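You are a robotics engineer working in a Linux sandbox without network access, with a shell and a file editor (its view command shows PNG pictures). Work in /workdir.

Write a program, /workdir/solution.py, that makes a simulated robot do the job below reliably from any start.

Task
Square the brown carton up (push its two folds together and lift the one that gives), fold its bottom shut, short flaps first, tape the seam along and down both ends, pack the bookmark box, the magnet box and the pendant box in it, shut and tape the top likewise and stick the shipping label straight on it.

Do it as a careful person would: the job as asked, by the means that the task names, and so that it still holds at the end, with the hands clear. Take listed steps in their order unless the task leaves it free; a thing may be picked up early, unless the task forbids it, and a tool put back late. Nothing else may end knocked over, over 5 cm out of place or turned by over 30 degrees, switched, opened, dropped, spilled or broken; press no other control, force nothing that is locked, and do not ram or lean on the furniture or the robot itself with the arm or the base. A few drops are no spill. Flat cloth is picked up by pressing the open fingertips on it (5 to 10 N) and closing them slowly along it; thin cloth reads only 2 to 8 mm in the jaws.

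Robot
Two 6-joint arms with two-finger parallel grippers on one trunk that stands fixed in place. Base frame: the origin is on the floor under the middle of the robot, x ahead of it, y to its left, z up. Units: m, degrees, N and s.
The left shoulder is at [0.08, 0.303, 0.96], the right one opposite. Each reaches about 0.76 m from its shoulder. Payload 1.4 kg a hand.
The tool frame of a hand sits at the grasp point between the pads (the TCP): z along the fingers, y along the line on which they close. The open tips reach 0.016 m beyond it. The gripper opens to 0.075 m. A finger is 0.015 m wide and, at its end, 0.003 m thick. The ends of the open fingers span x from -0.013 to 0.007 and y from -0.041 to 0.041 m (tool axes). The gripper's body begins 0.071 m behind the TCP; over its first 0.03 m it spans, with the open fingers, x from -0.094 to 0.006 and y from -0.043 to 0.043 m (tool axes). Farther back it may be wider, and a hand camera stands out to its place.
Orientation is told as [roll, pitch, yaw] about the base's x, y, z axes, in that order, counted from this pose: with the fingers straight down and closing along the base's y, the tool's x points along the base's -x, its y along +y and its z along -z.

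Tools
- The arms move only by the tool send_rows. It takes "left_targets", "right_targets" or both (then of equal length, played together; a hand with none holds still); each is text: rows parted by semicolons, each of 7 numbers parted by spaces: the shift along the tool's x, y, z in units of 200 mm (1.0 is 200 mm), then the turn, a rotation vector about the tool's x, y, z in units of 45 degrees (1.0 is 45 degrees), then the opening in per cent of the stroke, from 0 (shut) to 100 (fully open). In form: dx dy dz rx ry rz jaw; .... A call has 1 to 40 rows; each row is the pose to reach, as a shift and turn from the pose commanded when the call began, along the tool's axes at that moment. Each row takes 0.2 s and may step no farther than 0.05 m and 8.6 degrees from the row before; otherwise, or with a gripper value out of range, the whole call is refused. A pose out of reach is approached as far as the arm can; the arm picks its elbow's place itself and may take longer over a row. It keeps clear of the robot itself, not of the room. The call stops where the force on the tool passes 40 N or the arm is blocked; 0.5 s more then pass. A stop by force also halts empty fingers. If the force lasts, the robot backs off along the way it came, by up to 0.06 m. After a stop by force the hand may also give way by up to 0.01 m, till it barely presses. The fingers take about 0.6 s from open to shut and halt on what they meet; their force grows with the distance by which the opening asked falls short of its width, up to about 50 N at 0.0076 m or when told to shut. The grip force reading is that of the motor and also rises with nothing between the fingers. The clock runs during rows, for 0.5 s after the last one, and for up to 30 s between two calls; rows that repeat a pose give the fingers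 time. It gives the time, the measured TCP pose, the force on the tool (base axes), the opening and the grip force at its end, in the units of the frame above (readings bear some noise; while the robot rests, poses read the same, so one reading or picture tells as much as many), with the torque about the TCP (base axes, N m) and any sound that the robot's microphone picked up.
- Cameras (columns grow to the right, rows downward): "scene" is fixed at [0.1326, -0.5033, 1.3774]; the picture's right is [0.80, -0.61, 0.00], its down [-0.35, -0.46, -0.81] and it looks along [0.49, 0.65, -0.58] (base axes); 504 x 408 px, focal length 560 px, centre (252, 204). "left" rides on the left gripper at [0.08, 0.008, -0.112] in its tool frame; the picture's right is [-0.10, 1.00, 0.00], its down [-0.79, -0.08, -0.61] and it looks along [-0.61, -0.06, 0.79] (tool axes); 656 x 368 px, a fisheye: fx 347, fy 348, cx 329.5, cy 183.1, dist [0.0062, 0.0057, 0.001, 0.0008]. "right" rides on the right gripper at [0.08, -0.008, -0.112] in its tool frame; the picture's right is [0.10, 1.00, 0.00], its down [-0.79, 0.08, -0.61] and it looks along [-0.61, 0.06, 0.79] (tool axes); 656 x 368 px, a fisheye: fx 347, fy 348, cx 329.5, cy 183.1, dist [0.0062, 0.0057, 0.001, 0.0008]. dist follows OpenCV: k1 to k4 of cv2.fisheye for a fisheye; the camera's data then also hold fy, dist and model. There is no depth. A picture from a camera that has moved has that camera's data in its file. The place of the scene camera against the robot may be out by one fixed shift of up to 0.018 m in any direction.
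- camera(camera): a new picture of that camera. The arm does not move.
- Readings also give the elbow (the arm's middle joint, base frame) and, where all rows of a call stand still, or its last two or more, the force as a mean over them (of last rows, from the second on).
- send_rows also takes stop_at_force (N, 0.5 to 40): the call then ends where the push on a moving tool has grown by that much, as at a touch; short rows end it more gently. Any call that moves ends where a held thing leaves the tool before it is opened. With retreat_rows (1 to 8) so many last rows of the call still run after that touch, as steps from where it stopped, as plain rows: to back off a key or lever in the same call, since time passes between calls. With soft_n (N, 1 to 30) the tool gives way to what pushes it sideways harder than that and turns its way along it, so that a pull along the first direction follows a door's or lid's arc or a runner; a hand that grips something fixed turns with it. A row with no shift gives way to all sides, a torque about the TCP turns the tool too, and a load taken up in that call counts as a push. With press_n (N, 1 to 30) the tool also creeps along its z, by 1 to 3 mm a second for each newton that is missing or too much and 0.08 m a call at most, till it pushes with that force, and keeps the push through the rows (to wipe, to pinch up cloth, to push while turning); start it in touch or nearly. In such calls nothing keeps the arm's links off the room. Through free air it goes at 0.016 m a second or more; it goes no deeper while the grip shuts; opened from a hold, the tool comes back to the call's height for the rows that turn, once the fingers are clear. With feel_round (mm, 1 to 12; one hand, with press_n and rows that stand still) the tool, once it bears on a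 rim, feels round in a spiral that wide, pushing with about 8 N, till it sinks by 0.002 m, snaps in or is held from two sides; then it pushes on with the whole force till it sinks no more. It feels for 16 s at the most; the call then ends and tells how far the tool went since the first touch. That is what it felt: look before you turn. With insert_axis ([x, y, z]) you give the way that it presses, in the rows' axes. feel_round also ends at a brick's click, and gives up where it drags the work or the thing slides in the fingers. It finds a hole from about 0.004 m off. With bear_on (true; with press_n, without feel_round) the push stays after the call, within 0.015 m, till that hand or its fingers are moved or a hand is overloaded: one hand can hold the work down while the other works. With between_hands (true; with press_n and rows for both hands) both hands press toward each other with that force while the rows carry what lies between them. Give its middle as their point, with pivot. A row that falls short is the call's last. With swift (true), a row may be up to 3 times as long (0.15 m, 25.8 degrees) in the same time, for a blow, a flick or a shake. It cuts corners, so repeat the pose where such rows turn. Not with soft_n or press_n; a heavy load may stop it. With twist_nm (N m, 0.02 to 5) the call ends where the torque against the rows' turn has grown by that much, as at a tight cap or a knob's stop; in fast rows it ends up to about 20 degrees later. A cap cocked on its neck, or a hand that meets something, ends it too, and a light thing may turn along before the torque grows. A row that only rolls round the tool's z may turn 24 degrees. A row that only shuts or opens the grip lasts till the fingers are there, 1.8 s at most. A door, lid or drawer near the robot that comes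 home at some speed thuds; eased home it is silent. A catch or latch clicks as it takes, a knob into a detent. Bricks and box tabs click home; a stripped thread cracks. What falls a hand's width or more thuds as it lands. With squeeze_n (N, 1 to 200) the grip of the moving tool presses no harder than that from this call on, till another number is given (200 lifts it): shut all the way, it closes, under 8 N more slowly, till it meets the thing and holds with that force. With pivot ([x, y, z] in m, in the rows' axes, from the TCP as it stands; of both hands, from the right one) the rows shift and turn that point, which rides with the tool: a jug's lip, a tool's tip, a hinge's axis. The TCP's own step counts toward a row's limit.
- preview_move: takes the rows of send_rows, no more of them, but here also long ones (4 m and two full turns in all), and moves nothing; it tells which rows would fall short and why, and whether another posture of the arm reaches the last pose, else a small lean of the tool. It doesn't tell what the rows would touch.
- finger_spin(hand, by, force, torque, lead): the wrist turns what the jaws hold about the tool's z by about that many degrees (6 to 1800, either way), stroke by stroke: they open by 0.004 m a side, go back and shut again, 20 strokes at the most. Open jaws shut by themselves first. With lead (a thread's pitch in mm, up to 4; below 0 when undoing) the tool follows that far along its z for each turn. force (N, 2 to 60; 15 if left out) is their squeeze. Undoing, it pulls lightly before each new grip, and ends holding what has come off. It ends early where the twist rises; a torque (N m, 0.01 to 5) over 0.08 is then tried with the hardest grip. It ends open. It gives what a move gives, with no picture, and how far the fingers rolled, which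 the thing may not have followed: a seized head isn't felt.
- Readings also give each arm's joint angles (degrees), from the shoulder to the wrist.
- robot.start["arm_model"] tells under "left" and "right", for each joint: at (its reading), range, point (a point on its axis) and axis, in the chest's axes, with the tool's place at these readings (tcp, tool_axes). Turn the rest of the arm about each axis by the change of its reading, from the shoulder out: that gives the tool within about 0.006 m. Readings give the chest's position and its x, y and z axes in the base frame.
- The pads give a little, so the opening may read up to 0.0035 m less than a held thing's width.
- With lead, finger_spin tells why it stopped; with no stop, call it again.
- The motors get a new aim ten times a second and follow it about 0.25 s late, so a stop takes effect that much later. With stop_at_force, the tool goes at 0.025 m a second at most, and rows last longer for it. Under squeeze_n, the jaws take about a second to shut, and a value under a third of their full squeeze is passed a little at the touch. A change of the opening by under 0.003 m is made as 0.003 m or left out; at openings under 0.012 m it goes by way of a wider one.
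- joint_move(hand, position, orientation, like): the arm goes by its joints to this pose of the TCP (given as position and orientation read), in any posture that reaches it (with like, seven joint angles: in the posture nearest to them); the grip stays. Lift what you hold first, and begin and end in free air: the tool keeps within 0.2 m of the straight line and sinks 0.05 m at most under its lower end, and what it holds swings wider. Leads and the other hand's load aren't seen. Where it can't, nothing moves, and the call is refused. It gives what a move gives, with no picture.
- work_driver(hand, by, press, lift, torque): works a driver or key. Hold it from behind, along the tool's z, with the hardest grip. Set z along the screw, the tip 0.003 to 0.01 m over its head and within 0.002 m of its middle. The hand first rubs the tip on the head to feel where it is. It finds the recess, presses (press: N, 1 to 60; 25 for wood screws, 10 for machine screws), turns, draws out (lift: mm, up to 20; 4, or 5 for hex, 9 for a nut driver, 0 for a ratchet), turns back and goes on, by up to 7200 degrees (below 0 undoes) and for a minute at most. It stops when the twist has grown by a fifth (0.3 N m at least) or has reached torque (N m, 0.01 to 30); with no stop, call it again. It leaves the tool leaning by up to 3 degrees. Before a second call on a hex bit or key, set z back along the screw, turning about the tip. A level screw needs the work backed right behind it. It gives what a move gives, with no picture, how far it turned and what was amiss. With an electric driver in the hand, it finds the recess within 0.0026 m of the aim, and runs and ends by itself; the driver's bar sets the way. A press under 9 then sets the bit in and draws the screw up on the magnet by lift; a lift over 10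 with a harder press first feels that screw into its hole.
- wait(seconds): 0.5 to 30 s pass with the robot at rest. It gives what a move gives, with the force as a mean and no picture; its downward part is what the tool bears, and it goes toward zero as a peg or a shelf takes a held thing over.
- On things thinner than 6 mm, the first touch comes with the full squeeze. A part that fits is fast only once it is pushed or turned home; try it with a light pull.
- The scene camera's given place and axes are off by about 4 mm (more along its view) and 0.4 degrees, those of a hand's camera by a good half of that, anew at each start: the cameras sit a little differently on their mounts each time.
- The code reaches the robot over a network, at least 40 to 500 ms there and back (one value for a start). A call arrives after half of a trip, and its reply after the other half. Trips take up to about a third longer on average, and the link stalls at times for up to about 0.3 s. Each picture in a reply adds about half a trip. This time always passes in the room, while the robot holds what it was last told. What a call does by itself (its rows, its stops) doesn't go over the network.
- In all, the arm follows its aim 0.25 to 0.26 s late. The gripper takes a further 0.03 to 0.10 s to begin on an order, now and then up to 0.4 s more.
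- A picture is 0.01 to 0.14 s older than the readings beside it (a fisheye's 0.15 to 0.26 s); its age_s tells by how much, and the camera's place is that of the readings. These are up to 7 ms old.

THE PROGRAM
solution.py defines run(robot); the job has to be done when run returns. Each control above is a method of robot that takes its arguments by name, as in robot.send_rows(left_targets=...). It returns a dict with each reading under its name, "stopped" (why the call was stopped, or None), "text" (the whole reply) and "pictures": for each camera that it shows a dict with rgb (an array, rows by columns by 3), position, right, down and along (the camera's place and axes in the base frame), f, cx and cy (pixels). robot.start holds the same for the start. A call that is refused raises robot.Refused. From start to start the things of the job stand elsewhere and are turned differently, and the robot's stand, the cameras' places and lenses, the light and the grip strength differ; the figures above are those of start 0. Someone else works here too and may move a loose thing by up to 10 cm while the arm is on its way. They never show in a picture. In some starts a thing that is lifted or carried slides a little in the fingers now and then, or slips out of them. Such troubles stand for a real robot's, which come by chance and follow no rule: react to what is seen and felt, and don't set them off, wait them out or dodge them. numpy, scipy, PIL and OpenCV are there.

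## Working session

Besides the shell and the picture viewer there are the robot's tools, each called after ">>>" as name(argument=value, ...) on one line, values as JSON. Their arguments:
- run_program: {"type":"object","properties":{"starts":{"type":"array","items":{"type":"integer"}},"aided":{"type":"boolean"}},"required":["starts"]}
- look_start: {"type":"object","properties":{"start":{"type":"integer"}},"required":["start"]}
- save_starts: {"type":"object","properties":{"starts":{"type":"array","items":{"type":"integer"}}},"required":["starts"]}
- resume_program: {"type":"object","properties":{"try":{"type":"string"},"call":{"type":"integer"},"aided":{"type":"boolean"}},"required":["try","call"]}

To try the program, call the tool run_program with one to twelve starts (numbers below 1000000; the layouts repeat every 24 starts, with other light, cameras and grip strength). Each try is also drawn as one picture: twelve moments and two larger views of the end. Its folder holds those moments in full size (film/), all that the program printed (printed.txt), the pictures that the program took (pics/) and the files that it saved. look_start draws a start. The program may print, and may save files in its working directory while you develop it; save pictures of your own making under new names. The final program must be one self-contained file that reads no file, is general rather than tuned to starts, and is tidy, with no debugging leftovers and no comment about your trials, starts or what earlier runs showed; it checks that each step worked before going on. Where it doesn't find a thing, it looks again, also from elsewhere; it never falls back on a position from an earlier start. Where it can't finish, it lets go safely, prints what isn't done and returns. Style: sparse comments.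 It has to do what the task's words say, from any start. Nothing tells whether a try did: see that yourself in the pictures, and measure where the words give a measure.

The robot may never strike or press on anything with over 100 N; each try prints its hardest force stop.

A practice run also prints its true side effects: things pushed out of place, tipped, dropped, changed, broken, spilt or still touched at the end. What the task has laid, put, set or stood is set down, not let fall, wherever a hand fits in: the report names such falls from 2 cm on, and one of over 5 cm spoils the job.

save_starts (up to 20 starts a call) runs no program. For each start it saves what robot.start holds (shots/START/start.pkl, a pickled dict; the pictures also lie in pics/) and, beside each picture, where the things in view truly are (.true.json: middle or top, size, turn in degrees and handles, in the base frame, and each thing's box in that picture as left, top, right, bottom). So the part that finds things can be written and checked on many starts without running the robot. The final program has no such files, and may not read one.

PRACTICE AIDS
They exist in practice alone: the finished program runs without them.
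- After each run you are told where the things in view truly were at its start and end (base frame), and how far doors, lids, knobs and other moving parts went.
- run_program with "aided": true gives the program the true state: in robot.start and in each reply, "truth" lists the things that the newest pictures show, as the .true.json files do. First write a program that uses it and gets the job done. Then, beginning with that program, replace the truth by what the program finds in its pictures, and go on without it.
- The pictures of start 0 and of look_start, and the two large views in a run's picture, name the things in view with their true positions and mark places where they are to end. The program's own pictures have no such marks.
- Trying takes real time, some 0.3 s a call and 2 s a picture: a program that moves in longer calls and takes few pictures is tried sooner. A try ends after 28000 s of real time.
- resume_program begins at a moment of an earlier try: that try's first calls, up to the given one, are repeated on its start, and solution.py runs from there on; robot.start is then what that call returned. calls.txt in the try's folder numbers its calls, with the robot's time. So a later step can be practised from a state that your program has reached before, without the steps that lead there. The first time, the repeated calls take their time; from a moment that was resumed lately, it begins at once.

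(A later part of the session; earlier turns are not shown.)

```bash
cd /workdir && cat src/g_things.py src/h_calib.py src/i_poses.py
```

```text
# ---------------------------------------------------------------- the things and how they are found

BOXES = {"bookmark": ("purple", vec(0.15, 0.045, 0.022)), "magnet": ("teal", vec(0.1, 0.052, 0.03)),
         "pendant": ("yellow", vec(0.054, 0.054, 0.034))}
LABEL_HALF, FEEDER_TOP = vec(0.057, 0.038), 0.075
HALF_L, HALF_W = 0.1135, 0.0785
FOLD_A, FOLD_B, FLAP_END = -0.11, 0.26, 0.126


def flat_edges():
    low, high = 0.0068, 0.0122
    rims = [strand((FOLD_B, -0.048, high), (FOLD_B, 0.048, high), EX), strand((FOLD_A, -0.048, low), (FOLD_A, 0.048, low), -EX)]
    slots = []
    for s in (-1, 1):
        rims += [strand((FOLD_A, s * 0.1238, low), (0.04, s * 0.1238, high), s * EY),
                 strand((0.042, s * FLAP_END, high), (FOLD_B, s * FLAP_END, high), s * EY),
                 strand((0.258, s * 0.052, high), (0.258, s * 0.124, high), EX),
                 strand((-0.106, s * 0.052, low), (-0.106, s * 0.124, low), -EX)]
        slots.append(strand((0.04, s * 0.052, high), (0.04, s * 0.124, high), EX))
    return np.vstack(rims), np.vstack(slots)


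FLAT_RIMS, FLAT_SLOTS = flat_edges()


def around(T, spread, step):
    return heading(T[:3, 0]) + np.arange(-spread, spread + 1, step)


def sharpest(views, point, count=3):
    """The views that see a point and its surroundings from nearest and steepest."""
    ring = point + np.array([(0, 0, 0)] + [(0.05 * cos(a), 0.05 * sin(a), 0) for a in range(0, 360, 45)])

    def merit(view):
        ray = view.T[:3, 3] - point
        return (1 - sample(view.hidden, view.project(ring), 1.0).mean()) ** 3 * ray[2] / norm(ray) ** 2

    return sorted(views, key=merit, reverse=True)[:count]


def pixels(view, T, length):
    return int(np.clip(view.f[0] * length / norm(view.T[:3, 3] - T[:3, 3]), 3, 31))


def spot_flat(views, near=None, spread=0.0):
    middle = (FOLD_A + FOLD_B) / 2
    yaws = np.arange(-165, -15, 3) if near is None else around(near, 12, 2)
    T, score = search(views, "brown", TABLE + 0.01, lambda x, y: rectangle(x, y, (FOLD_B - middle, FLAP_END), 0.03),
                      0.26, yaws, None if near is None else apply(near, (middle, 0, 0)), spread)
    return T @ pose((-middle, 0, 0)) if score > 0.25 else None


def find_flat(views):
    T = spot_flat(views)
    if T is not None:
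        T, share = refine(views, [v.field("warm") for v in views], FLAT_RIMS, T)
        return T if share > 0.45 else None


def box_field(view, colour, T):
    """A box's pixels: those of about its colour, and its print, which is brighter than the table round it."""
    ring = view.project(apply(T, [(r * cos(a), r * sin(a), 0) for r in (0.07, 0.1) for a in range(0, 360, 10)]))
    grey = (sample(view.saturation, ring) < 0.15) & (sample(view.hidden, ring, 1.0) < 0.01)
    table = np.median(sample(view.light, ring)[grey] if grey.any() else view.light)
    vivid = (np.abs(wrap(view.hue - HUES[colour][0])) < 40) * (view.saturation / HUES[colour][2] - 0.25) / 0.6
    return filled(np.clip(np.maximum(vivid, (view.light - table - 0.15) / 0.3), 0, 1), pixels(view, T, 0.01))


def find_box(views, name, near=None, spread=0.14):
    colour, size = BOXES[name]
    T, score = search(views, colour, TABLE + size[2] * 0.8, lambda x, y: rectangle(x, y, size / 2), size[0] / 2 + 0.04,
                      np.arange(0, 90 if size[0] == size[1] else 180, 6), near, spread)
    if score < 0.2:
        return None
    views = sharpest(views, T[:3, 3])
    corners = size * np.array([(x, y, z) for x in (-0.5, 0, 0.5) for y in (-0.5, 0.5) for z in (0, 1)])
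    starts = [vec(0, 0, yaw) for yaw in ((0, -30, 30) if size[0] == size[1] else (0,))]
    for some in (views, views[:1])[:len(views)]:
        fields = [box_field(v, colour, T) for v in some]
        covers = [coverage(v, f, 2) for v, f in zip(some, fields)]
        x = highest(climb(lambda x: sum(c(apply(slid(T, x), corners)) for c in covers), x, np.diag([3, 3, 2])) for x in starts)[1]
        found, share = refine(some, fields, cuboid(size * (-0.5, -0.5, 0), size * (0.5, 0.5, 1), 0.004), slid(T, x), (6, 4, 3))
        print(f"      box {name} {len(some)} {score:.2f} {x} {share:.2f}")  # DEBUG
        if share > 0.45:
            return found
    return None


INSIDE = np.array([(x, y, 0.035) for x in np.linspace(-0.1, 0.1, 21) for y in np.linspace(-0.065, 0.065, 14)])


def box_area(view, name, C):
    """How much of a box's colour shows inside the carton, as a share of the box's top."""
    colour, size = BOXES[name]
    area = sample(view.field(colour, 9), view.project(apply(C, INSIDE))).sum() * 1e-4
    print(f"      inside {name} {area / (size[0] * size[1]):.2f}")  # DEBUG
    return area / (size[0] * size[1])


HUB = vec(0.037, 0.0075, 0.055)
GUN_EDGES = np.vstack([circle(HUB, 0.038), cuboid((-0.152, -0.0285, 0.013), (-0.03, -0.0075, 0.045))])
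GUN_EDGES = GUN_EDGES[GUN_EDGES[:, 0] != -0.03]


def find_gun(views, near=None, spread=0.14):
    def stencil(x, y):
        hub, handle = np.hypot(x - HUB[0], y - HUB[1]), rectangle(x + 0.09, y + 0.018, (0.06, 0.011))
        return np.where(hub < 0.062, (hub < 0.036) * 0.6 - (hub > 0.043), handle)

    T, score = search(views, "red", TABLE + 0.048, stencil, 0.18, np.arange(-180, 180, 5), near, spread)
    if score < 0.25:
        return None
    views = sharpest(views, T[:3, 3])
    T, share = refine(views, [v.field("red", 3) for v in views], GUN_EDGES, T)
    return T if share > 0.4 else None


def find_label(views, near=None, spread=0.14):
    """The label's pose on the table below it; x runs from its free end into the feeder."""
    def stencil(x, y):
        shape = rectangle(x, y, LABEL_HALF, 0.014)
        return shape * ((shape > 0) | (x > -0.025))

    T, score = search(views, "white", TABLE + FEEDER_TOP, stencil, 0.095, np.arange(-100, 101, 5), near, spread)
    if score < 0.4:
        return None
    (a, b), z = LABEL_HALF, FEEDER_TOP
    edges = np.vstack([strand((-0.03, s * b, z), (a, s * b, z), s * EY, step=0.004) for s in (-1, 1)]
                      + [strand((a, -b, z), (a, b, z), EX, step=0.004)])
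    views = sharpest(views, T[:3, 3] + EZ * z)
    T, share = refine(views, [v.field("white", pixels(v, T, 0.012)) for v in views], edges, T, (10, 6, 3))
    return T if share > 0.5 else None


def white_at(view, point, size=0.02):
    """Whether label paper shows round this point."""
    around_it = point + np.stack([*np.meshgrid(*[np.linspace(-size, size, 11)] * 2), np.zeros((11, 11))], -1)
    return sample(view.field("white", 13), view.project(around_it)).mean() > 0.5


def find_table_edge(views, flat):
    """A pose on the table's front edge with x pointing onto the table."""
    centre = apply(flat, (0.075, 0, 0))
    image, seen, cells = level_map(views, [v.field("floor") for v in views], TABLE, centre - 0.45, centre + 0.45)
    points, floor = cells[seen > 0] - centre, image[seen > 0] > 0.4
    best = (0, None)
    for yaw in np.arange(-70, 71, 2.0):
        rows = np.round(points @ vec(cos(yaw), sin(yaw), 0) / GRID).astype(int) + 200
        count = np.bincount(rows, floor, 400)
        step = np.convolve(count, [-1] * 4 + [1] * 4, "same")
        if step.max() > best[0]:
            best = (step.max(), flat_pose(*centre[:2], yaw) @ pose(((step.argmax() - 200.5) * GRID, 0, 0)))
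    return best[1] if best[0] > 60 else None


class Form:
    """A state of the opened carton: its outline, its tube's axis and where its walls lie on that."""

    def __init__(self, half_width, height, axis, walls, gable=0.0, limp=False):
        self.height, self.across, self.limp = height, 3 - axis, limp
        self.half = vec(HALF_L, half_width, (height + gable) / 2)
        edges = cuboid((-HALF_L, -half_width, 0), (HALF_L, half_width, height))
        on_walls = (edges[:, axis] > walls[0]) & (edges[:, axis] < walls[1])
        self.edges = edges[(edges[:, 3 + axis] == 0) & (edges[:, 2] < height - gable + 0.001) | on_walls]
        ridges = [(x, y, height + gable) for x in (-0.11, 0, 0.11) for y in (-0.016, 0.016)]
        self.hull = np.vstack([edges[::4, :3], ridges])

    def placed(self, T, x):
        """The frame after a shift (mm), a turn and a shear (degrees), and a lift (mm)."""
        shear = np.eye(4)
        shear[0, self.across], shear[self.across, self.across] = sin(x[3] * self.limp), cos(x[3] * self.limp)
        return slid(T, x) @ pose((0, 0, x[4] * 0.001)) @ shear


TUBE = Form(FLAP_END, 2 * HALF_W, 1, (-0.05, 0.05), limp=True)
TALL = Form(HALF_W, 2 * FLAP_END, 2, (0.076, 0.177), limp=True)
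UPTURNED, LYING = Form(HALF_W, 0.179, 2, (0.076, 0.177)), Form(0.0895, 2 * HALF_W, 1, (-0.013, 0.09))
OPEN, SHUT = Form(HALF_W, 0.179, 2, (0, 0.103)), Form(HALF_W, 0.106, 2, (0, 0.106))
AJAR = {UPTURNED: Form(HALF_W, 0.179, 2, (0.076, 0.17), 0.046), SHUT: Form(HALF_W, 0.106, 2, (0, 0.097), 0.046)}


TAILS = {UPTURNED: ((0, 0.169), (0, 0.141), EY), LYING: ((0.08, HALF_W), (0.052, HALF_W), EZ),
         OPEN: ((0, 0.01), (0, 0.038), EY), SHUT: ((0, 0.096), (0, 0.068), EY)}


def tail_line(form, hand):
    """Where the tape's tail lies on the hand's end wall: its two ends and the way across it."""
    a, b, across = TAILS[form]
    return (MIRROR[hand] * HALF_L, *a), (MIRROR[hand] * HALF_L, *b), across


def seam_line(deck):
    return (-0.1, 0, deck), (0.1, 0, deck), EY


def find_carton(view, form, near):
    """The opened carton's pose, its shear in degrees and the share of its outline that fits."""
    field = view.field("brown", 5)
    cover = coverage(view, field, 4)
    moves = np.vstack([np.diag([8, 8, 3, 3, 0])[:4], (-4, 0, 0, 3, 0)])

    def overlap(x):
        return cover(apply(form.placed(near, x), form.hull)) - 0.5 * abs(x[3]) if abs(x[3]) <= 88 else -1e9

    def settle_on_edges(first):
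        x = first
        for reach in (14, 8, 4, 3):
            marks, scale = trace(view, field, form.edges, form.placed(near, x), reach), max(1.0, reach / 4)
            x = least_squares(lambda x: np.r_[scale * np.arctan(misfit(view, marks, form.placed(near, x)) / scale),
                                              (x - first) / (10, 10, 4, 3, 1.2)], x, max_nfev=25).x
        return (np.abs(misfit(view, marks, form.placed(near, x))) < 2.5).sum() / max(marks[3], 50), x

    starts = [np.zeros(5)] + [vec(a, 0, 0, shear, 0) for a in (-80, 0) for shear in (35, 70) if form is TUBE]
    share, x = settle_on_edges(highest(climb(overlap, x, moves) for x in starts)[1])
    print(f"      fit {view.name} {x.round(1)} {share:.2f}")  # DEBUG
    return slid(near, x), x[3], share


def tape_share(view, C, a, b, across):
    """The share of a line on the carton that shows tape, which is more strongly coloured than the card beside it."""
    uv = view.project(apply(C, chain(a, b, 15)[:, None] + np.outer((-0.042, -0.008, 0.008, 0.042), across)))
    strength, seen = sample(view.saturation, uv), sample(view.hidden, uv, 1.0).max(1) < 0.01
    card = max(0.25, np.median(strength[seen][:, ::3].max(1))) if seen.any() else 1.0
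    shows = strength[:, 1:3].max(1) > 1.25 * card
    print(f"      tape {view.name} {(shows & seen).sum()}/{seen.sum()}", strength[seen].mean(0) if seen.any() else "")  # DEBUG
    return (shows & seen).sum() / max(seen.sum(), 5)
# ---------------------------------------------------------------- calibration on the flat carton

CAMERA = vec(0.08, 0, -0.112)


def looking(eye, target, down, aside=0.0):
    """The tool pose whose camera stands at eye and shows the target at the fingertips, or that far aside."""
    R = aim(np.subtract(target, eye), -np.asarray(down, float)) @ rot(EX, aside) @ rot(EY, 29)
    return pose(eye - R @ CAMERA, R)


def in_sight(T, points):
    """The share of the points that the camera of a hand at T sees past its shut fingers."""
    x, y, z = ((apply(inv(T), points) - CAMERA) @ rot(EY, -37.7)).T
    aside, rise = np.abs(np.degrees(np.arctan2(y, z))), np.degrees(np.arctan2(x, np.hypot(y, z)))
    return ((aside < 48) & (rise < 26) & (rise > -13) & (aside > 0.75 * (14 - rise))).mean()


def viewpoints(hand, target, distances, elevations, count, aside=0.0):
    dice = np.random.default_rng(1)
    for _ in range(count):
        up, round_, roll = dice.uniform(*elevations), dice.uniform(0, 360), dice.uniform(0, 360)
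        ray = vec(cos(up) * cos(round_), cos(up) * sin(round_), sin(up))
        down = rot(ray, roll) @ np.cross(ray, EX + EY * 0.1)
        T = looking(target + ray * dice.uniform(*distances), target, down, dice.uniform(-aside, aside))
        if room(hand, T) > 10:
            yield T


def varied(hand, poses, count, start):
    """Poses that differ most in their joint angles, in a handy order."""
    Q = np.array([solve_arm(hand, T)[0] for T in poses])
    spread = Q / vec(12, 25, 25, 30, 25, 45)
    picks = [int(np.linalg.norm(spread - spread.mean(0), axis=1).argmin())]
    while len(picks) < min(count, len(poses)):
        picks.append(int(np.linalg.norm(spread[:, None] - spread[picks], axis=-1).min(1).argmax()))
    order, q = [], solve_arm(hand, start)[0]
    while picks:
        picks.sort(key=lambda i: -np.abs(Q[i] - q).max())
        order.append(picks.pop())
        q = Q[order[-1]]
    return [poses[i] for i in order]


def nudge(x):
    return pose(x[:3] * 0.001, expm(np.radians(x[3:])))


def flat_marks(view, flat, reach, eye=None):
    field = view.field("warm")
    found = [trace(view, field, edges, flat, reach, eye, edges is FLAT_SLOTS) for edges in (FLAT_RIMS, FLAT_SLOTS)]
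    return [np.vstack([f[i] for f in found]) for i in range(3)]


def match_flat(view, flat, first, reaches):
    """The carton's edges in a picture whose camera is not quite at the pose first."""
    x = np.zeros(6)
    for reach in reaches:
        marks = flat_marks(view, flat, reach, first @ nudge(x))
        fit = least_squares(lambda x: np.r_[misfit(view, marks, flat, first @ nudge(x)), x[:3] / 30, x[3:] / 10],
                            x, loss="cauchy", f_scale=max(0.7, reach / 6), max_nfev=25)
        x = fit.x
    good = np.abs(fit.fun[:-6]) < 1.2
    return [m[good] for m in marks] if good.sum() >= 60 else None


def adjust(rig, views, flat):
    """Fit the joints' offsets and sag, the cameras' seats and the carton's pose to all pictures."""
    seat = vec(2, 2, 2, 0.25, 0.25, 0.25)
    prior = np.r_[[1, 2, 2, 3, 3, 3, 0, 2, 2, 10, 10, 10] * 2, seat, seat, seat * (6, 6, 6, 2, 2, 2), 50, 50, 10]

    def adopt(x, views):
        x = x * prior
        rig.offset.update(left=x[:12].reshape(2, 6), right=x[12:24].reshape(2, 6))
        rig.mount.update(left=nudge(x[24:30]), right=nudge(x[30:36]), scene=nudge(x[36:42]))
        for view in views:
            rig.repose(view)
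        return slid(flat, x[42:])

    def errors(x):
        T = adopt(x, [view for view, _ in pairs])
        return [misfit(view, marks, T) for view, marks in pairs]

    x, T = np.zeros(len(prior)), flat
    for first in (True, False, False):
        pairs = []
        for view in views:
            rough = spot_flat([view], T, 0.07) if first else T
            marks = None if rough is None else match_flat(view, T, T @ inv(rough) @ view.T, (20, 12, 6, 3)[2 - 2 * first:])
            pairs += [] if marks is None else [(view, marks)]
        for loss, scale in (("soft_l1", 1.5), ("cauchy", 0.5))[1 - first:]:
            x = least_squares(lambda x: np.r_[np.concatenate([[]] + errors(x)) * 0.2, x], x, loss=loss, f_scale=scale, max_nfev=12).x
        fitting = [view.name for (view, _), e in zip(pairs, errors(x)) if np.sqrt(np.mean(e ** 2)) < 2.5]
        print("  calib", [round(float(np.sqrt(np.mean(e ** 2))), 1) for e in errors(x)])  # DEBUG
        T = adopt(x, views)
    rig.recount()
    return T, min(fitting.count(h) for h in HANDS) >= 5
# ---------------------------------------------------------------- hand poses
# A carton frame lies on the table; its x runs along the seam to the robot's right, its y away from the robot.

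TIP = vec(-0.003, 0, 0.016)
FOLD_TILT = {"left": 30, "right": 24}
FOLD_CORNER = {"left": 0.0028, "right": 0.0023}
FLOOR = 0.011


def up(T, height):
    return shifted(T, EZ * height)


def tip_at(point, R, spot=TIP):
    return pose(point - R @ spot, R)


def inward(C, hand):
    return -MIRROR[hand] * C[:3, 0]


def end_axes(C, hand, tilt, pitch, skew=0.0):
    """Shut fingers at the hand's end of the carton, tilted away from it and pitched toward the robot."""
    upright = aim(inward(C, hand) * sin(tilt) - EZ * cos(tilt), -C[:3, 1])
    return rot(EZ, -MIRROR[hand] * skew) @ rot(C[:3, 0], pitch) @ upright


def at_fold(C, hand, along, height, pitch=20, extra_tilt=0.0):
    R = end_axes(C, hand, FOLD_TILT[hand] + extra_tilt, pitch, 12)
    corner = (0.007, 0.003 * np.sign(R[:, 1] @ inward(C, hand)), 0.016)
    return tip_at(apply(C, (along, 0, height + FOLD_CORNER[hand])), R, corner)


def fold_at(angle):
    """Where the right fold stands, along and over the flat carton, with the end walls at this angle."""
    return 0.11 + 0.15 * cos(angle), 0.15 * (sin(angle) - sin(2))


def leaving_fold(C, pitch):
    return [at_fold(C, "left", along, height, pitch, 5) for along, height in ((-0.135, 0.04), (-0.17, 0.1), (-0.26, 0.16))]


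def on_ridge(C, angle, force):
    """The right fingers on the raised fold while the end walls stand at this angle."""
    point = apply(C, (0.1145 + 0.15 * cos(angle), 0, 0.007 + 0.15 * sin(angle)))
    slant = max(0, 115 - angle)
    push = -(EZ * cos(slant) + C[:3, 0] * sin(slant)) * force
    return pushing("right", tip_at(point, end_axes(C, "right", -40, 28), (-0.003, 0, 0.003)), (push, point))


def on_end(C, hand, across, height, pitch, force=0.0, off=0.0, weight=0.0):
    """One fingertip on an end wall; two of them make a hinge."""
    R, n = end_axes(C, hand, 37, pitch, 3), inward(C, hand)
    point = apply(C, (0, across, height)) - n * (HALF_L + off)
    T = tip_at(point, R, TIP + (0, 0.003 * np.sign(R[:, 1] @ n), 0))
    return pushing(hand, T, (n * force + EZ * weight / 2, point))


FINGER_RIDGES = np.vstack([chain((x, s * 0.003, 0.016), (back, s * 0.0143, -0.025), 21) - TIP
                           for x, back in ((0.006, 0.008), (-0.012, -0.05)) for s in (-1, 1)])


def on_flap(hand, hinge, inside, angle, radius, R, force=0.0, off=0.0):
    """The fingers against the outside of a flap that has turned inward by this angle."""
    outside, outward = EZ * sin(angle) - inside * cos(angle), inside * sin(angle) + EZ * cos(angle)
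    ridges = FINGER_RIDGES @ R.T
    deepest = (ridges[ridges @ outward < 0.075 - radius] @ outside).min()
    point = hinge + outward * radius + outside * (0.0035 + off)
    return pushing(hand, tip_at(point - outside * deepest, R), (-outside * force, point))


def on_short_flap(C, hand, deck, angle, force=0.0, off=0.0):
    n = inward(C, hand)
    R = end_axes(C, hand, np.interp(angle, (0, 60, 110, 140), (30, 25, 14, 3)), 20)
    return on_flap(hand, apply(C, (0, -0.012, deck - 0.0065)) - n * 0.11, n, angle, 0.057, R, force, off)


def on_long_flap(C, hand, deck, angle, force=0.0, off=0.0):
    """The left hand pushes the near flap, the right hand hooks the far one."""
    s = MIRROR[hand]
    R = end_axes(C, hand, 36, np.interp(angle, (0, 70), (33, 20)))
    hinge = apply(C, (s * np.interp(angle, (30, 80), (0, 0.012)), s * 0.075, deck - 0.0022))
    return on_flap(hand, hinge, -s * C[:3, 1], angle, 0.057, R, force, off)


def astride(C, height, force=0.0, along=-0.07):
    """The open left fingers on both long flaps."""
    point = apply(C, (along, 0, height))
    return pushing("left", tip_at(point, aim(C[:3, 0] - EZ, -C[:3, 0]), (0.007, 0, 0.016)), (-EZ * force, point))


def steadying(C, height, style, force=0.0):
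    """The shut left fingers on the top, out of the gun's way."""
    along, across, bearing, slope, roll = style
    ahead, point = C[:3, 0] * cos(bearing) - C[:3, 1] * sin(bearing), apply(C, (along, across, height))
    R = aim(ahead * cos(slope) - EZ * sin(slope), -ahead) @ rot(EZ, roll)
    return pushing("left", tip_at(point, R), (-EZ * force, point))


# The gun's frame lies on the table under it. It is turned with one grasp and worked with the other.
GUN_WEIGHT, GUN_MASS, ROLLER = 4.7, vec(0.025, -0.005, 0.026), vec(0.1415, -0.0505, 0.029)
TURNING = pose((-0.058, -0.018, 0.024), aim(EX * sin(25) - EZ * cos(25), -EX))
WORKING = pose((-0.046, -0.018, 0.024), aim(-EZ, EX))
GUN_GRASPS = [TURNING, WORKING] + [pose((-0.058, -0.018, 0.024), aim(EX * sin(a) - EZ * cos(a), -EX)) for a in (0, 40)]
GUN_BALLS = np.vstack([chain((-0.145, -0.018, 0.029, 0.017), (-0.02, -0.018, 0.029, 0.017), 6),
                       [(0.037 + 0.03 * cos(a), 0.0075 + 0.03 * sin(a), 0.029, 0.029) for a in range(0, 360, 45)],
                       [(0.095, -0.035, 0.029, 0.029), (*ROLLER, 0.024)]])


def bearing_gun(G, grasp, *loads):
    return pushing("right", G @ grasp, (EZ * GUN_WEIGHT, apply(G, GUN_MASS)), *loads)


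def rolling(C, along, height, lean):
    """The gun with its roller's axle at this place over the seam, its handle leaning to the left."""
    u = C[:3, 0]
    x, y = u * sin(lean) - EZ * cos(lean), u * cos(lean) + EZ * sin(lean)
    return tip_at(apply(C, (along, 0, height)), np.column_stack([x, y, np.cross(x, y)]), ROLLER)


def taping(C, along, height, lean, force=0.0, bearing=90.0):
    """The right hand's pose for it; bearing tells from where the roller presses: 0 right, 90 above, 180 left."""
    G = rolling(C, along, height, lean)
    return bearing_gun(G, WORKING, (-(C[:3, 0] * cos(bearing) + EZ * sin(bearing)) * force, apply(G, ROLLER)))


def box_balls(name):
    size = BOXES[name][1]
    r = size[2] / 2
    xs, ys = [np.linspace(-1, 1, math.ceil(s / r / 2) + 1) * (s / 2 - 0.7 * r) for s in size[:2]]
    return np.array([(x, y, r, r) for x in xs for y in ys])


def box_grasp(name, turn, lean, offset=0.0):
    """The hand in a box's frame; it leans toward its camera's side and grips that much off the middle."""
    tips = 0.008 if name == "bookmark" else 0.012
    height = tips + 0.016 * cos(lean) + max(0.008 * sin(lean), -0.013 * sin(lean))
    return flat_pose(0, 0, turn, 0) @ pose((offset, 0, height), aim(-EZ * cos(lean) - EX * sin(lean), EX))


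def pressing(point, bearing, tilt, side):
    """Shut fingers with the long edge of their tip on a level face."""
    ahead = vec(cos(bearing), sin(bearing), 0)
    return tip_at(point, aim(ahead * sin(tilt) - EZ * cos(tilt), side * np.cross(EZ, ahead)))


PACKING_OFFSET = 0.016
# Across the carton, the level set on, and the hand's tilt toward the robot, which lifts the wrist over the far flap.
SEATS = {"bookmark": (0.041, FLOOR, 18), "magnet": (-0.023, FLOOR + 0.009, 0), "pendant": (-0.016, FLOOR + 0.032, 0)}


def packing_way(C, name, lean):
    """Poses of the right hand from above the flaps down to the box's seat; the heel goes in before the camera."""
    across, floor, tilt = SEATS[name]
    held = box_grasp(name, 0, lean, PACKING_OFFSET)
    reach = BOXES[name][1] / 2
    height = floor + held[2, 3] * cos(tilt) + reach[1] * sin(tilt) + reach[0] * abs(sin(lean + 7))
    keys = ((0.03, 0.005, 0.235, 18), (0.03, 0.003, 0.17, 8), (0.03, 0, 0.115, tilt / 2), (0.014, across * 0.8, 0.09, tilt),
            (0.014, across, max(0.072, height + 0.008), tilt), (PACKING_OFFSET, across, height, tilt))
    return [C @ pose((a, b, z), rot(EX, t) @ box_grasp(name, 0, -7)[:3, :3]) for a, b, z, t in keys]


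LABEL_PLACE = vec(0, -0.029, SHUT.height)


def label_grasp(twist, side, pitch, roll=0.0):
    R = rot(EZ, twist) @ aim(EX * cos(pitch) - EZ * sin(pitch), side * EY) @ rot(EZ, roll)
    return pose((0.002 - LABEL_HALF[0], 0, FEEDER_TOP + 0.002), R)


def peeling(label, *grasp):
    """The left hand's poses: before the label's free end, on it, and on the way out and up."""
    keys = ((0.047, 0.013), (0.03, 0), (0, 0), (0.032, 0.01), (0.06, 0.058), (0.06, 0.13))
    return [label @ pose((-out, 0, height)) @ label_grasp(*grasp) for out, height in keys]


def laying(C, twist, side):
    """Its poses as it lays the label on the near flap, and as it leaves."""
    keys = ((-0.045, 0.11), (-0.043, 0.067), (-0.05, 0.042), (-0.057, 0.015), (-0.09, 0.022), (-0.14, 0.07))
    return [C @ pose(LABEL_PLACE + (along, 0, height), label_grasp(twist, side, 20)[:3, :3]) for along, height in keys]
```

```bash
cd /workdir && cat src/j_place.py src/k_boxes.py
```

```text
# ---------------------------------------------------------------- the work place

BODY = [Block(pose((-0.1, 0, 0.45)), (0.25, 0.6, 0.45)), Block(pose((-0.05, 0, 1.1)), (0.09, 0.1, 0.4))]
GUN_PARTS = (((-0.085, -0.018, 0.029), (0.07, 0.013, 0.029)), ((0.037, 0.0075, 0.029), (0.053, 0.053, 0.029)),
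             ((0.12, -0.04, 0.029), (0.035, 0.025, 0.029)))
FLAT_BULK = ((0.075, 0, 0.006), (0.185, FLAP_END, 0.006))


def rest_pose(hand):
    return arm_frames(hand, vec(4, 0, 92, 68, 90, 0))[-1]


def lying(T, size):
    return Block(up(T, size[2] / 2), np.asarray(size) / 2)


def gun_blocks(G):
    return [Block(G @ pose(centre), half) for centre, half in GUN_PARTS]


def beside(balls, blocks):
    return min([1.0] + [float((b.distance(balls[:, :3]) - balls[:, 3]).min()) for b in blocks])


def first_good(options, score, enough):
    """The first option that scores enough, else the best; and its score."""
    best = (None, -1.0)
    for option in options:
        value = score(option)
        if value > best[1]:
            best = (option, value)
        if value >= enough:
            break
    return best


class Place:
    """What stands where, how to look at it, and free travel between it."""

    def __init__(self, robot):
        self.rig = Rig(robot)
        self.boxes, self.gun, self.label, self.carton = {}, None, None, None
        self.form, self.shear, self.bulk = None, 88.0, FLAT_BULK
        self.edge, self.wall, self.back = None, 0.41, 0.39
        self.load, self.carried, self.station = dict.fromkeys(HANDS), None, None
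        self.gun_home = self.gun_turned = self.bending = self.pitch = None

    def blocks(self, *skip):
        out = BODY + [Block(pose((0.4, self.wall + 0.5, 1.0)), (1.0, 0.5, 1.0)),
                      Block(self.edge @ pose((self.back, 0, 0), rot(EY, 20)) @ pose((0.2, 0, 0.1)), (0.2, 0.32, 0.25))]
        out += [lying(T, BOXES[name][1]) for name, T in self.boxes.items() if name not in skip]
        if self.gun is not None and "gun" not in skip:
            out += gun_blocks(self.gun)
        if self.label is not None and "label" not in skip:
            out.append(lying(self.label @ pose((0.026, 0, 0)), (0.12, 0.118, FEEDER_TOP)))
        if self.carton is not None and "carton" not in skip:
            out.append(Block(self.carton @ pose(self.bulk[0]), self.bulk[1]))
        return out

    def on_table(self, points):
        """How far the points stay behind the table's front edge."""
        return float(apply(inv(self.edge), points[..., :3])[..., 0].min())

    def slack(self, hand, poses, blocks, jaw=0.0, partner=None):
        """The least clearance (m) over some poses; a degree of room in the joints counts as 2 mm."""
        least = room(hand, *poses) * 0.002
        for T in poses if least > 0 else ():
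            balls = arm_balls(hand, T, jaw)
            least = min(least, clearance(balls, blocks), beside(placed(T, tip_balls(jaw)), blocks),
                        1.0 if partner is None else apart(balls, partner))
        return least

    def partner(self, hand):
        h, rig = other(hand), self.rig
        balls = arm_balls(h, rig.at[h], rig.jaw[h])
        return balls if self.load[h] is None else np.vstack([balls, placed(rig.at[h], self.load[h])])

    def travel(self, hand, goal, jaw=None, extra=()):
        rig, load, blocks, stops = self.rig, self.load[hand], self.blocks() + list(extra), 0
        for attempt in range(5):
            way = free_way(hand, rig.cmd[hand], goal, blocks, self.partner(hand), load, rig.jaw[hand] if jaw is None else jaw, stops)
            stop = rig.move(speed=0.2 if load is None else 0.14, turn=40, jaw=jaw, **{hand: way})
            off = gap(rig.at[hand], goal)
            held_up = stop or off[0] > 0.035 or off[1] > 10
            if off[0] > 0.005 and load is None or held_up: print("  travel off", hand, stop, np.round(off, 3), (rig.at[hand] - goal)[:3, 3])  # DEBUG
            if not held_up and (off[0] < 0.008 or load is not None or attempt > stops):
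                return
            rig.resync(hand)
            if held_up:
                stops += 1
                steps = [shifted(rig.cmd[hand], 0.025 * unit(d)) for d in itertools.product((-1, 0, 1), (-1, 0, 1), (0, 1)) if any(d)]
                rig.move(speed=0.06, **{hand: max(steps, key=lambda T: self.slack(hand, [T], blocks, rig.jaw[hand], self.partner(hand)))})
        raise Failed(f"the {hand} arm does not get through")

    def rest(self, *hands):
        for h in hands:
            if max(gap(self.rig.cmd[h], rest_pose(h))) > 0.01:
                self.travel(h, rest_pose(h), jaw=0.0)

    def back_off(self):
        rig = self.rig
        rig.resync(*HANDS)
        rig.move(speed=0.06, **{h: up(rig.at[h], 0.04) for h in HANDS})

    def snapshot(self, hand):
        self.rig.wait(0.5)
        return self.rig.look(hand)

    def view_from(self, hand, target, distances=(0.22, 0.3), elevations=(50, 90), near=None, avoid=(), extra=(), show=None, side=EZ):
        """A picture of a point from its given side, in a posture close to near and far from the pictures in avoid."""
        blocks, partner = self.blocks() + list(extra), self.partner(hand)
        q = solve_arm(hand, self.rig.cmd[hand] if near is None else near)[0]

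        def cost(T):
            eye = apply(T, CAMERA)
            return (np.abs(solve_arm(hand, T)[0] - q).max() + 600 * max(0, 0.52 - unit(eye - target) @ side)
                    + (0 if show is None else 250 * (1 - in_sight(T, show)))
                    + sum(1500 * max(0, 0.15 - norm(eye - v.T[:3, 3])) for v in avoid))

        for T in sorted(viewpoints(hand, target, distances, elevations, 4000, 0 if show is None else 32), key=cost):
            if self.slack(hand, [T], blocks, partner=partner) > 0.02:
                self.travel(hand, T, jaw=0.0, extra=extra)
                return [self.snapshot(hand)]
        return []

    def seek(self, finder, name, hand, target, views=(), **where):
        """Run a finder on the given pictures, then on new ones from further places."""
        views = list(views)
        found = finder(views) if views else None
        for attempt in range(4):
            if found is not None:
                return found
            if attempt == 2:
                where.update(distances=(0.3, 0.45), elevations=(35, 90))
            views += self.view_from(hand, target, avoid=views, **where)
            found = finder(views[-1:]) if views else None
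            if found is None and attempt:
                found = finder(views + [self.rig.look("scene")])
        if found is None:
            raise Failed(f"the {name} is not to be seen")
        return found

    def hunt(self, finder, name, near, views=(), extra=()):
        """Like seek, but all over the table, beginning near a point."""
        views = list(views)
        spots = [apply(self.edge, (x, y, 0)) for x in (0.1, 0.3) for y in (-0.42, -0.14, 0.14, 0.36)]
        spots = [near] + sorted(spots, key=lambda spot: norm(spot - near))
        found = finder(views) if views else None
        while found is None and spots:
            spot = spots.pop(0)
            hand = HANDS[int(spot[1] < 0)]
            self.rest(other(hand))
            new = self.view_from(hand, spot, (0.28, 0.42), (42, 90), extra=extra)
            views += new
            found = finder(new) if new else None
            found = finder(views) if found is None and len(views) > 1 else found
        if found is None:
            raise Failed(f"the {name} is not to be seen")
        return found

    def inspect(self, finder, name, hand, grasp, target, jaw):
        """Find a thing anew from close by, if possible with the hand already turned for its grasp."""
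        T, views = tip_at(target, grasp[:3, :3], (-0.03, 0, 0.105)), []
        if unit(apply(T, CAMERA) - target)[2] > 0.65 and self.slack(hand, [T], self.blocks(), jaw, self.partner(hand)) > 0.012:
            self.travel(hand, T, jaw=jaw)
            views = [self.snapshot(hand)]
        return self.seek(finder, name, hand, target, views, near=up(grasp, 0.08))

    def set_carton(self, T, form):
        self.carton, self.form = T, form
        self.bulk = ((0, 0, form.half[2]), form.half + 0.003)

    def view_carton(self, hand, finder):
        near = on_end(self.carton, hand, -0.02, self.form.height + 0.03, 20, off=0.05)
        end = MIRROR[hand] * HALF_L
        show = [(end, y, z) for y in (-0.04, 0.04) for z in np.linspace(0.02, self.form.height - 0.02, 4)]
        show += [self.form.half * (x, y, z) for x in (-1, 1) for y in (-1, 1) for z in (0, 2)]
        return self.seek(finder, "carton", hand, apply(self.carton, (0, 0, self.form.half[2])), distances=(0.33, 0.42),
                         elevations=(32, 55), near=near, show=apply(self.carton, show), side=-inward(self.carton, hand))

    def measure(self, *hands):
        """Find the opened carton anew with each of these hands; returns each picture with its own finding."""
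        def finder(views):
            T, shear, share = find_carton(views[-1], self.form, self.carton)
            if share > 0.4:
                self.carton = T
            return (views[-1], T, shear) if share > 0.6 and views[-1].name in HANDS else None

        for _ in range(2):
            before, found = self.carton, []
            for h in hands:
                found.append(self.view_carton(h, finder))
            self.carton, self.shear = blend(found[0][1], found[-1][1], 0.5), (found[0][2] + found[-1][2]) / 2
            if gap(before, self.carton)[0] < 0.04:
                break
        return [f[:2] for f in found]

    def survey(self):
        rig = self.rig
        views = [rig.look(c, data) for c, data in rig.robot.start["pictures"].items()]
        clutter = [Block(pose((0.8, 0, TABLE)), (0.6, 1.0, FEEDER_TOP))]
        for _ in range(3):
            flat = spot_flat(views)
            if flat is None:
                rig.move(**{h: rest_pose(h) for h in HANDS})
                views = [rig.look(c) for c in ("scene",) + HANDS]
                continue
            self.edge = find_table_edge(views, flat)
            if self.edge is None:
                self.edge = flat @ flat_pose(0.075, -FLAP_END, 90, 0)
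            self.rest("right", "left")
            views = [self.snapshot(h) for h in HANDS]
            for h in HANDS:
                blocks, partner = self.blocks() + clutter, self.partner(h)
                poses = [T for T in viewpoints(h, apply(flat, FLAT_BULK[0]), (0.29, 0.38), (50, 90), 2500)
                         if abs(T[:3, 1] @ flat[:3, 0]) > 0.45 and self.slack(h, [T], blocks, partner=partner) > 0.022]
                for T in varied(h, poses, 9, rig.cmd[h]) if poses else ():
                    self.travel(h, T, extra=clutter)
                    views.append(self.snapshot(h))
                self.travel(h, rest_pose(h), extra=clutter)
            views.append(rig.look("scene"))
            self.carton, sound = adjust(rig, views, flat)
            if sound:
                break
            views = views[-1:] + [rig.look(c) for c in HANDS]
        else:
            raise Failed("the flat carton cannot be measured")
        edge = find_table_edge(views, self.carton)
        self.edge = self.edge if edge is None else edge
        left, right = apply(self.edge, (0.22, 0.32, 0)), apply(self.edge, (0.25, -0.35, 0))
        self.label = self.hunt(find_label, "label", left + self.edge[:3, 0] * 0.1, views, clutter)
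        for name in BOXES:
            self.boxes[name] = self.hunt(lambda v: find_box(v, name), name + " box", left, views, clutter)
        self.gun = self.hunt(find_gun, "tape gun", right, views, clutter)
        self.widen()

    def widen(self):
        """The wall and the leaflet lie beyond all things."""
        corners = [apply(T, BOXES[name][1] * (a, b, 0)) for name, T in self.boxes.items() for a in (-0.5, 0.5) for b in (-0.5, 0.5)]
        self.wall = max(self.wall, max(p[1] for p in corners + [apply(self.label, (0, 0.06, 0))]) + 0.07)
        self.back = max(self.back, apply(inv(self.edge), corners)[:, 0].max() + 0.03)
# ---------------------------------------------------------------- moving the boxes

GENTLY = {"stop_at_force": 14}
PACKING_LEANS = (-7, 0, -14)
ALL_LEANS = (0, 12, -12, 24, -24, 36, 44, 50)


def box_jaw(name):
    return min(STROKE, BOXES[name][1][1] + 0.024)


def turns(name):
    return range(0, 360, 90 if name == "pendant" else 180)


def grasps(name, leans=ALL_LEANS):
    """Grasps (turn, lean, offset) of a box, the plainest first."""
    offsets = (0.0, -0.03, 0.03) if name == "bookmark" else (0.0,)
    return [(turn + twist, lean, offset) for twist in (0, -7, 7) for offset in offsets for lean in leans for turn in turns(name)]


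class Boxes(Place):
    def ease(self, name, T, blocks, hand, grasp):
        H = T @ box_grasp(name, *grasp)
        return self.slack(hand, [H, up(H, 0.05)], blocks, box_jaw(name))

    def graspable(self, name, T, blocks, need=0.011, leans=ALL_LEANS):
        return any(self.ease(name, T, blocks, h, grasp) > need for grasp in grasps(name, leans) for h in HANDS)

    def packable(self, name, T, blocks, need=0.011):
        """The right hand's grasp with which a box at T can go into the carton, or None."""
        options = [(turn, lean, PACKING_OFFSET) for lean in PACKING_LEANS for turn in turns(name)]
        grasp, value = first_good(options, lambda grasp: self.ease(name, T, blocks, "right", grasp), 0.011)
        return grasp if value > need else None

    def spot_test(self, name, keep_out, suits):
        """Whether a box may be left at a place: free, suitable, and in no other box's way."""
        blocks, balls = self.blocks(name), box_balls(name)
        others = [(rival, T, self.blocks(name, rival)) for rival, T in self.boxes.items() if rival != name]
        others = [entry for entry in others if self.graspable(*entry)]

        def test(S):
            there, here = placed(S, balls), [lying(S, BOXES[name][1])]
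            return (self.on_table(S[:3, 3]) > 0.04 and beside(there, blocks) > 0.02 and beside(there, keep_out) > 0.008
                    and suits(S) and all(self.graspable(rival, T, rest + here) for rival, T, rest in others))

        return test

    def carry(self, name, keep_out, suits):
        """Lift a box to the nearest place that suits; tells whether there is one."""
        T, blocks, test = self.boxes[name], self.blocks(name), self.spot_test(name, keep_out, suits)
        ways = {}
        for need in (0.009, 0.004):
            for hand, grasp in itertools.product(HANDS, grasps(name)):
                if (hand, grasp[1]) not in ways and self.ease(name, T, blocks, hand, grasp) > need:
                    ways[hand, grasp[1]] = grasp
        spots = [flat_pose(x, y, yaw) for x in np.arange(0.26, 0.62, 0.025) for y in np.arange(-0.6, self.wall, 0.025)
                 for yaw in range(0, turns(name)[1], 15)]
        for S in filter(test, sorted(spots, key=lambda S: norm(S[:3, 3] - T[:3, 3]))) if ways else ():
            for ((hand, _), grasp), turn in itertools.product(ways.items(), turns(name)):
                across = self.form is not None and hand == "left" and S[1, 3] < self.station[1, 3]
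                if not across and self.ease(name, S, blocks, hand, (turn, *grasp[1:])) > 0.008:
                    self.rest(other(hand))
                    if self.pick(name, hand, grasp):
                        self.set_down(hand, name, S, S @ box_grasp(name, turn, *grasp[1:]))
                    return True
        return False

    def drag_plan(self, T, top, balls, blocks, test):
        """A hand, its pose on a thing's top, and a place close by that passes the test and that it can drag the thing to."""
        def ease(S, hand, press):
            return self.slack(hand, [S @ press, up(S @ press, 0.04)], blocks)

        ways = [(h, pressing(top, bearing, tilt, side)) for h in HANDS for tilt in (40, 55)
                for bearing in range(0, 360, 20) for side in (1, -1)]
        ways = [way for way in ways if ease(T, *way) > 0.004]
        steps = np.arange(-0.14, 0.141, 0.02)
        moves = sorted(itertools.product(steps, steps, (0, -15, 15, -30, 30)), key=lambda m: math.hypot(m[0], m[1], m[2] * 0.002))
        close = min(0.008, beside(placed(T, balls), blocks) - 0.002)
        for x, y, turn in [m for m in moves if math.hypot(m[0], m[1]) > 0.03] if ways else ():
            S = shifted(turned(T, apply(T, top), EZ, turn), (x, y, 0))
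            if all(beside(placed(blend(T, S, s), balls), blocks) > close for s in (0.25, 0.5, 0.75, 1)) and test(S):
                way, value = first_good(ways, lambda way: min(ease(blend(T, S, s), *way) for s in (0, 0.5, 1)), 0.012)
                if value > 0.004:
                    return (*way, S)
        return None

    def drag(self, T, hand, press, S, force):
        A, B = T @ press, S @ press
        pull = (B[:3, 3] - A[:3, 3]) / max(gap(A, B)[0], 0.02) * force / 2
        loaded = [pushing(hand, H, (along - EZ * force, apply(H, TIP))) for H, along in ((A, 0), (A, pull), (B, pull), (B, 0))]
        self.rest(other(hand))
        self.travel(hand, up(A, 0.04), jaw=0.0)
        self.rig.move(speed=0.04, turn=15, hold=1, **{hand: [A] + loaded})
        self.rig.move(speed=0.06, **{hand: [B, up(B, 0.04)]})

    def nudge_box(self, name, keep_out, suits):
        """Drag a box that no grasp can take; tells whether there is a place for it."""
        T, top = self.boxes[name], EZ * BOXES[name][1][2]
        plan = self.drag_plan(T, top, box_balls(name), self.blocks(name), self.spot_test(name, keep_out, suits))
        if plan and self.locate(name, plan[0], T @ plan[1]):
            self.drag(self.boxes[name], *plan, 6)
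            self.boxes[name] = plan[2]
            self.locate(name, plan[0], plan[2] @ plan[1])
        return plan is not None

    def locate(self, name, hand, H):
        """Look at a box again; tells whether it still lies about where it was."""
        old, size = self.boxes[name], BOXES[name][1]
        new = self.inspect(lambda views: find_box(views, name, old[:3, 3]), name + " box", hand, H,
                           old[:3, 3] + EZ * size[2], box_jaw(name))
        turn = wrap(heading(new[:3, 0]) - heading(old[:3, 0]), turns(name)[1])
        self.boxes[name] = flat_pose(*new[:2, 3], heading(old[:3, 0]) + turn)
        return norm(new[:3, 3] - old[:3, 3]) < 0.015 and abs(turn) < 9

    def pick(self, name, hand, grasp):
        rig = self.rig
        if not self.locate(name, hand, self.boxes[name] @ box_grasp(name, *grasp)):
            return False
        H = self.boxes[name] @ box_grasp(name, *grasp)
        if self.ease(name, self.boxes[name], self.blocks(name), hand, grasp) < 0.002:
            return False
        self.travel(hand, up(H, 0.05), jaw=box_jaw(name))
        if not rig.move(speed=0.05, hold=1, options=GENTLY, **{hand: H}):
            if abs(rig.grip(hand, 10) - BOXES[name][1][1]) < 0.006:
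                self.load[hand] = placed(inv(box_grasp(name, *grasp)), box_balls(name))
                self.carried = (hand, name, self.boxes.pop(name), H)
                rig.move(speed=0.06, hold=1, **{hand: up(H, 0.04)})
                return True
        rig.release(hand, box_jaw(name))
        rig.move(**{hand: up(H, 0.06)})
        return False

    def set_down(self, hand, name, place, H):
        rig = self.rig
        self.travel(hand, up(H, 0.04))
        rig.move(speed=0.05, hold=1, options=GENTLY, **{hand: H})
        rig.release(hand, box_jaw(name))
        self.load[hand], self.carried, self.boxes[name] = None, None, place
        rig.move(**{hand: up(H, 0.06)})

    def clear_table(self, keep_out):
        """Move the boxes that lie in the way, or that the carton would hide, to where they can be fetched later."""
        standing = Block(up(self.station, OPEN.height / 2), OPEN.half + 0.008)

        def improve(name):
            T, now, later = self.boxes[name], self.blocks(name), self.blocks(name, "carton") + [standing]
            if beside(placed(T, box_balls(name)), keep_out) > 0 and self.graspable(name, T, later, 0.008):
                return False
            return (self.carry(name, keep_out, lambda S: S[1, 3] < self.station[1, 3] and self.packable(name, S, later))
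                    or self.carry(name, keep_out + [self.staging()], lambda S: self.graspable(name, S, later))
                    or self.carry(name, keep_out, lambda S: self.graspable(name, S, later))
                    or self.nudge_box(name, keep_out, lambda S: self.graspable(name, S, later))
                    or not self.graspable(name, T, now, 0.004) and self.nudge_box(name, [], lambda S: self.graspable(name, S, now)))

        for _ in range(10):
            if not any(map(improve, list(self.boxes))):
                break

    def staging(self):
        """Where the left hand passes boxes to the right one."""
        return Block(self.station @ pose((-0.2, -0.06, 0)), (0.1, 0.11, 0.05))

    def make_way(self, name):
        """Move a box that lies beside the named one or where that is to be passed on."""
        zones = [self.staging(), lying(self.boxes[name], BOXES[name][1] + 0.08)]
        for rival, T in list(self.boxes.items()):
            if rival != name and beside(placed(T, box_balls(rival)), zones) < 0:
                blocks = self.blocks(rival, name)
                if any(self.carry(rival, some, lambda S: self.graspable(rival, S, blocks)) for some in (zones, zones[:1])
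                       if beside(placed(T, box_balls(rival)), some) < 0):
                    return True
        return False

    def fetch(self, name):
        """Get a box into the right hand, by way of the table if need be; returns the grasp."""
        for _ in range(10):
            T, blocks = self.boxes[name], self.blocks(name)
            grasp = self.packable(name, T, blocks, 0.004)

            def handy(S):
                return self.graspable(name, S, blocks, leans=ALL_LEANS[:3])

            if grasp:
                self.rest("left")
                if self.pick(name, "right", grasp):
                    return grasp
            elif not (self.carry(name, [], lambda S: self.packable(name, S, blocks)) or self.make_way(name)
                      or not handy(T) and (self.carry(name, [], handy) or self.nudge_box(name, [], handy))
                      or not self.graspable(name, T, blocks) and self.nudge_box(name, [], lambda S: self.graspable(name, S, blocks))):
                break
        raise Failed(f"the {name} box cannot be taken")

    def lies_inside(self, name):
        middle, views = apply(self.carton, (0, 0, 0.05)), []
        for _ in range(2):
            views += self.view_from("right", middle, (0.3, 0.36), (72, 90), avoid=views, show=apply(self.carton, INSIDE))
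            if views and box_area(views[-1], name, self.carton) > 0.17:
                return True
        return False

    def pack(self, name):
        rig = self.rig
        for _ in range(3):
            if name not in self.boxes:
                break
            self.rest("left")
            self.measure("right")
            lean = self.fetch(name)[1]
            way = packing_way(self.carton, name, lean)
            self.travel("right", way[0])
            try:
                stop = rig.move(right=way[1:], speed=0.05, turn=20, hold=1, options=GENTLY)
            except Slipped:
                stop = None
            st(rig, "seat", ["right"]); rig.look("right")  # DEBUG
            out = [T for T in way[::-1] if T[2, 3] > rig.at["right"][2, 3] + 0.005] or way[:1]
            if stop and rig.at["right"][2, 3] > way[-1][2, 3] + 0.012:
                rig.move(right=out, speed=0.06, turn=20)
                self.set_down(*self.carried)
            else:
                rig.release("right", BOXES[name][1][1] + 0.007)
                self.load["right"], self.carried = None, None
                rig.move(right=out, speed=0.06, turn=20)
        if name in self.boxes or not self.lies_inside(name):
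            raise Failed(f"the {name} box does not go in")
```

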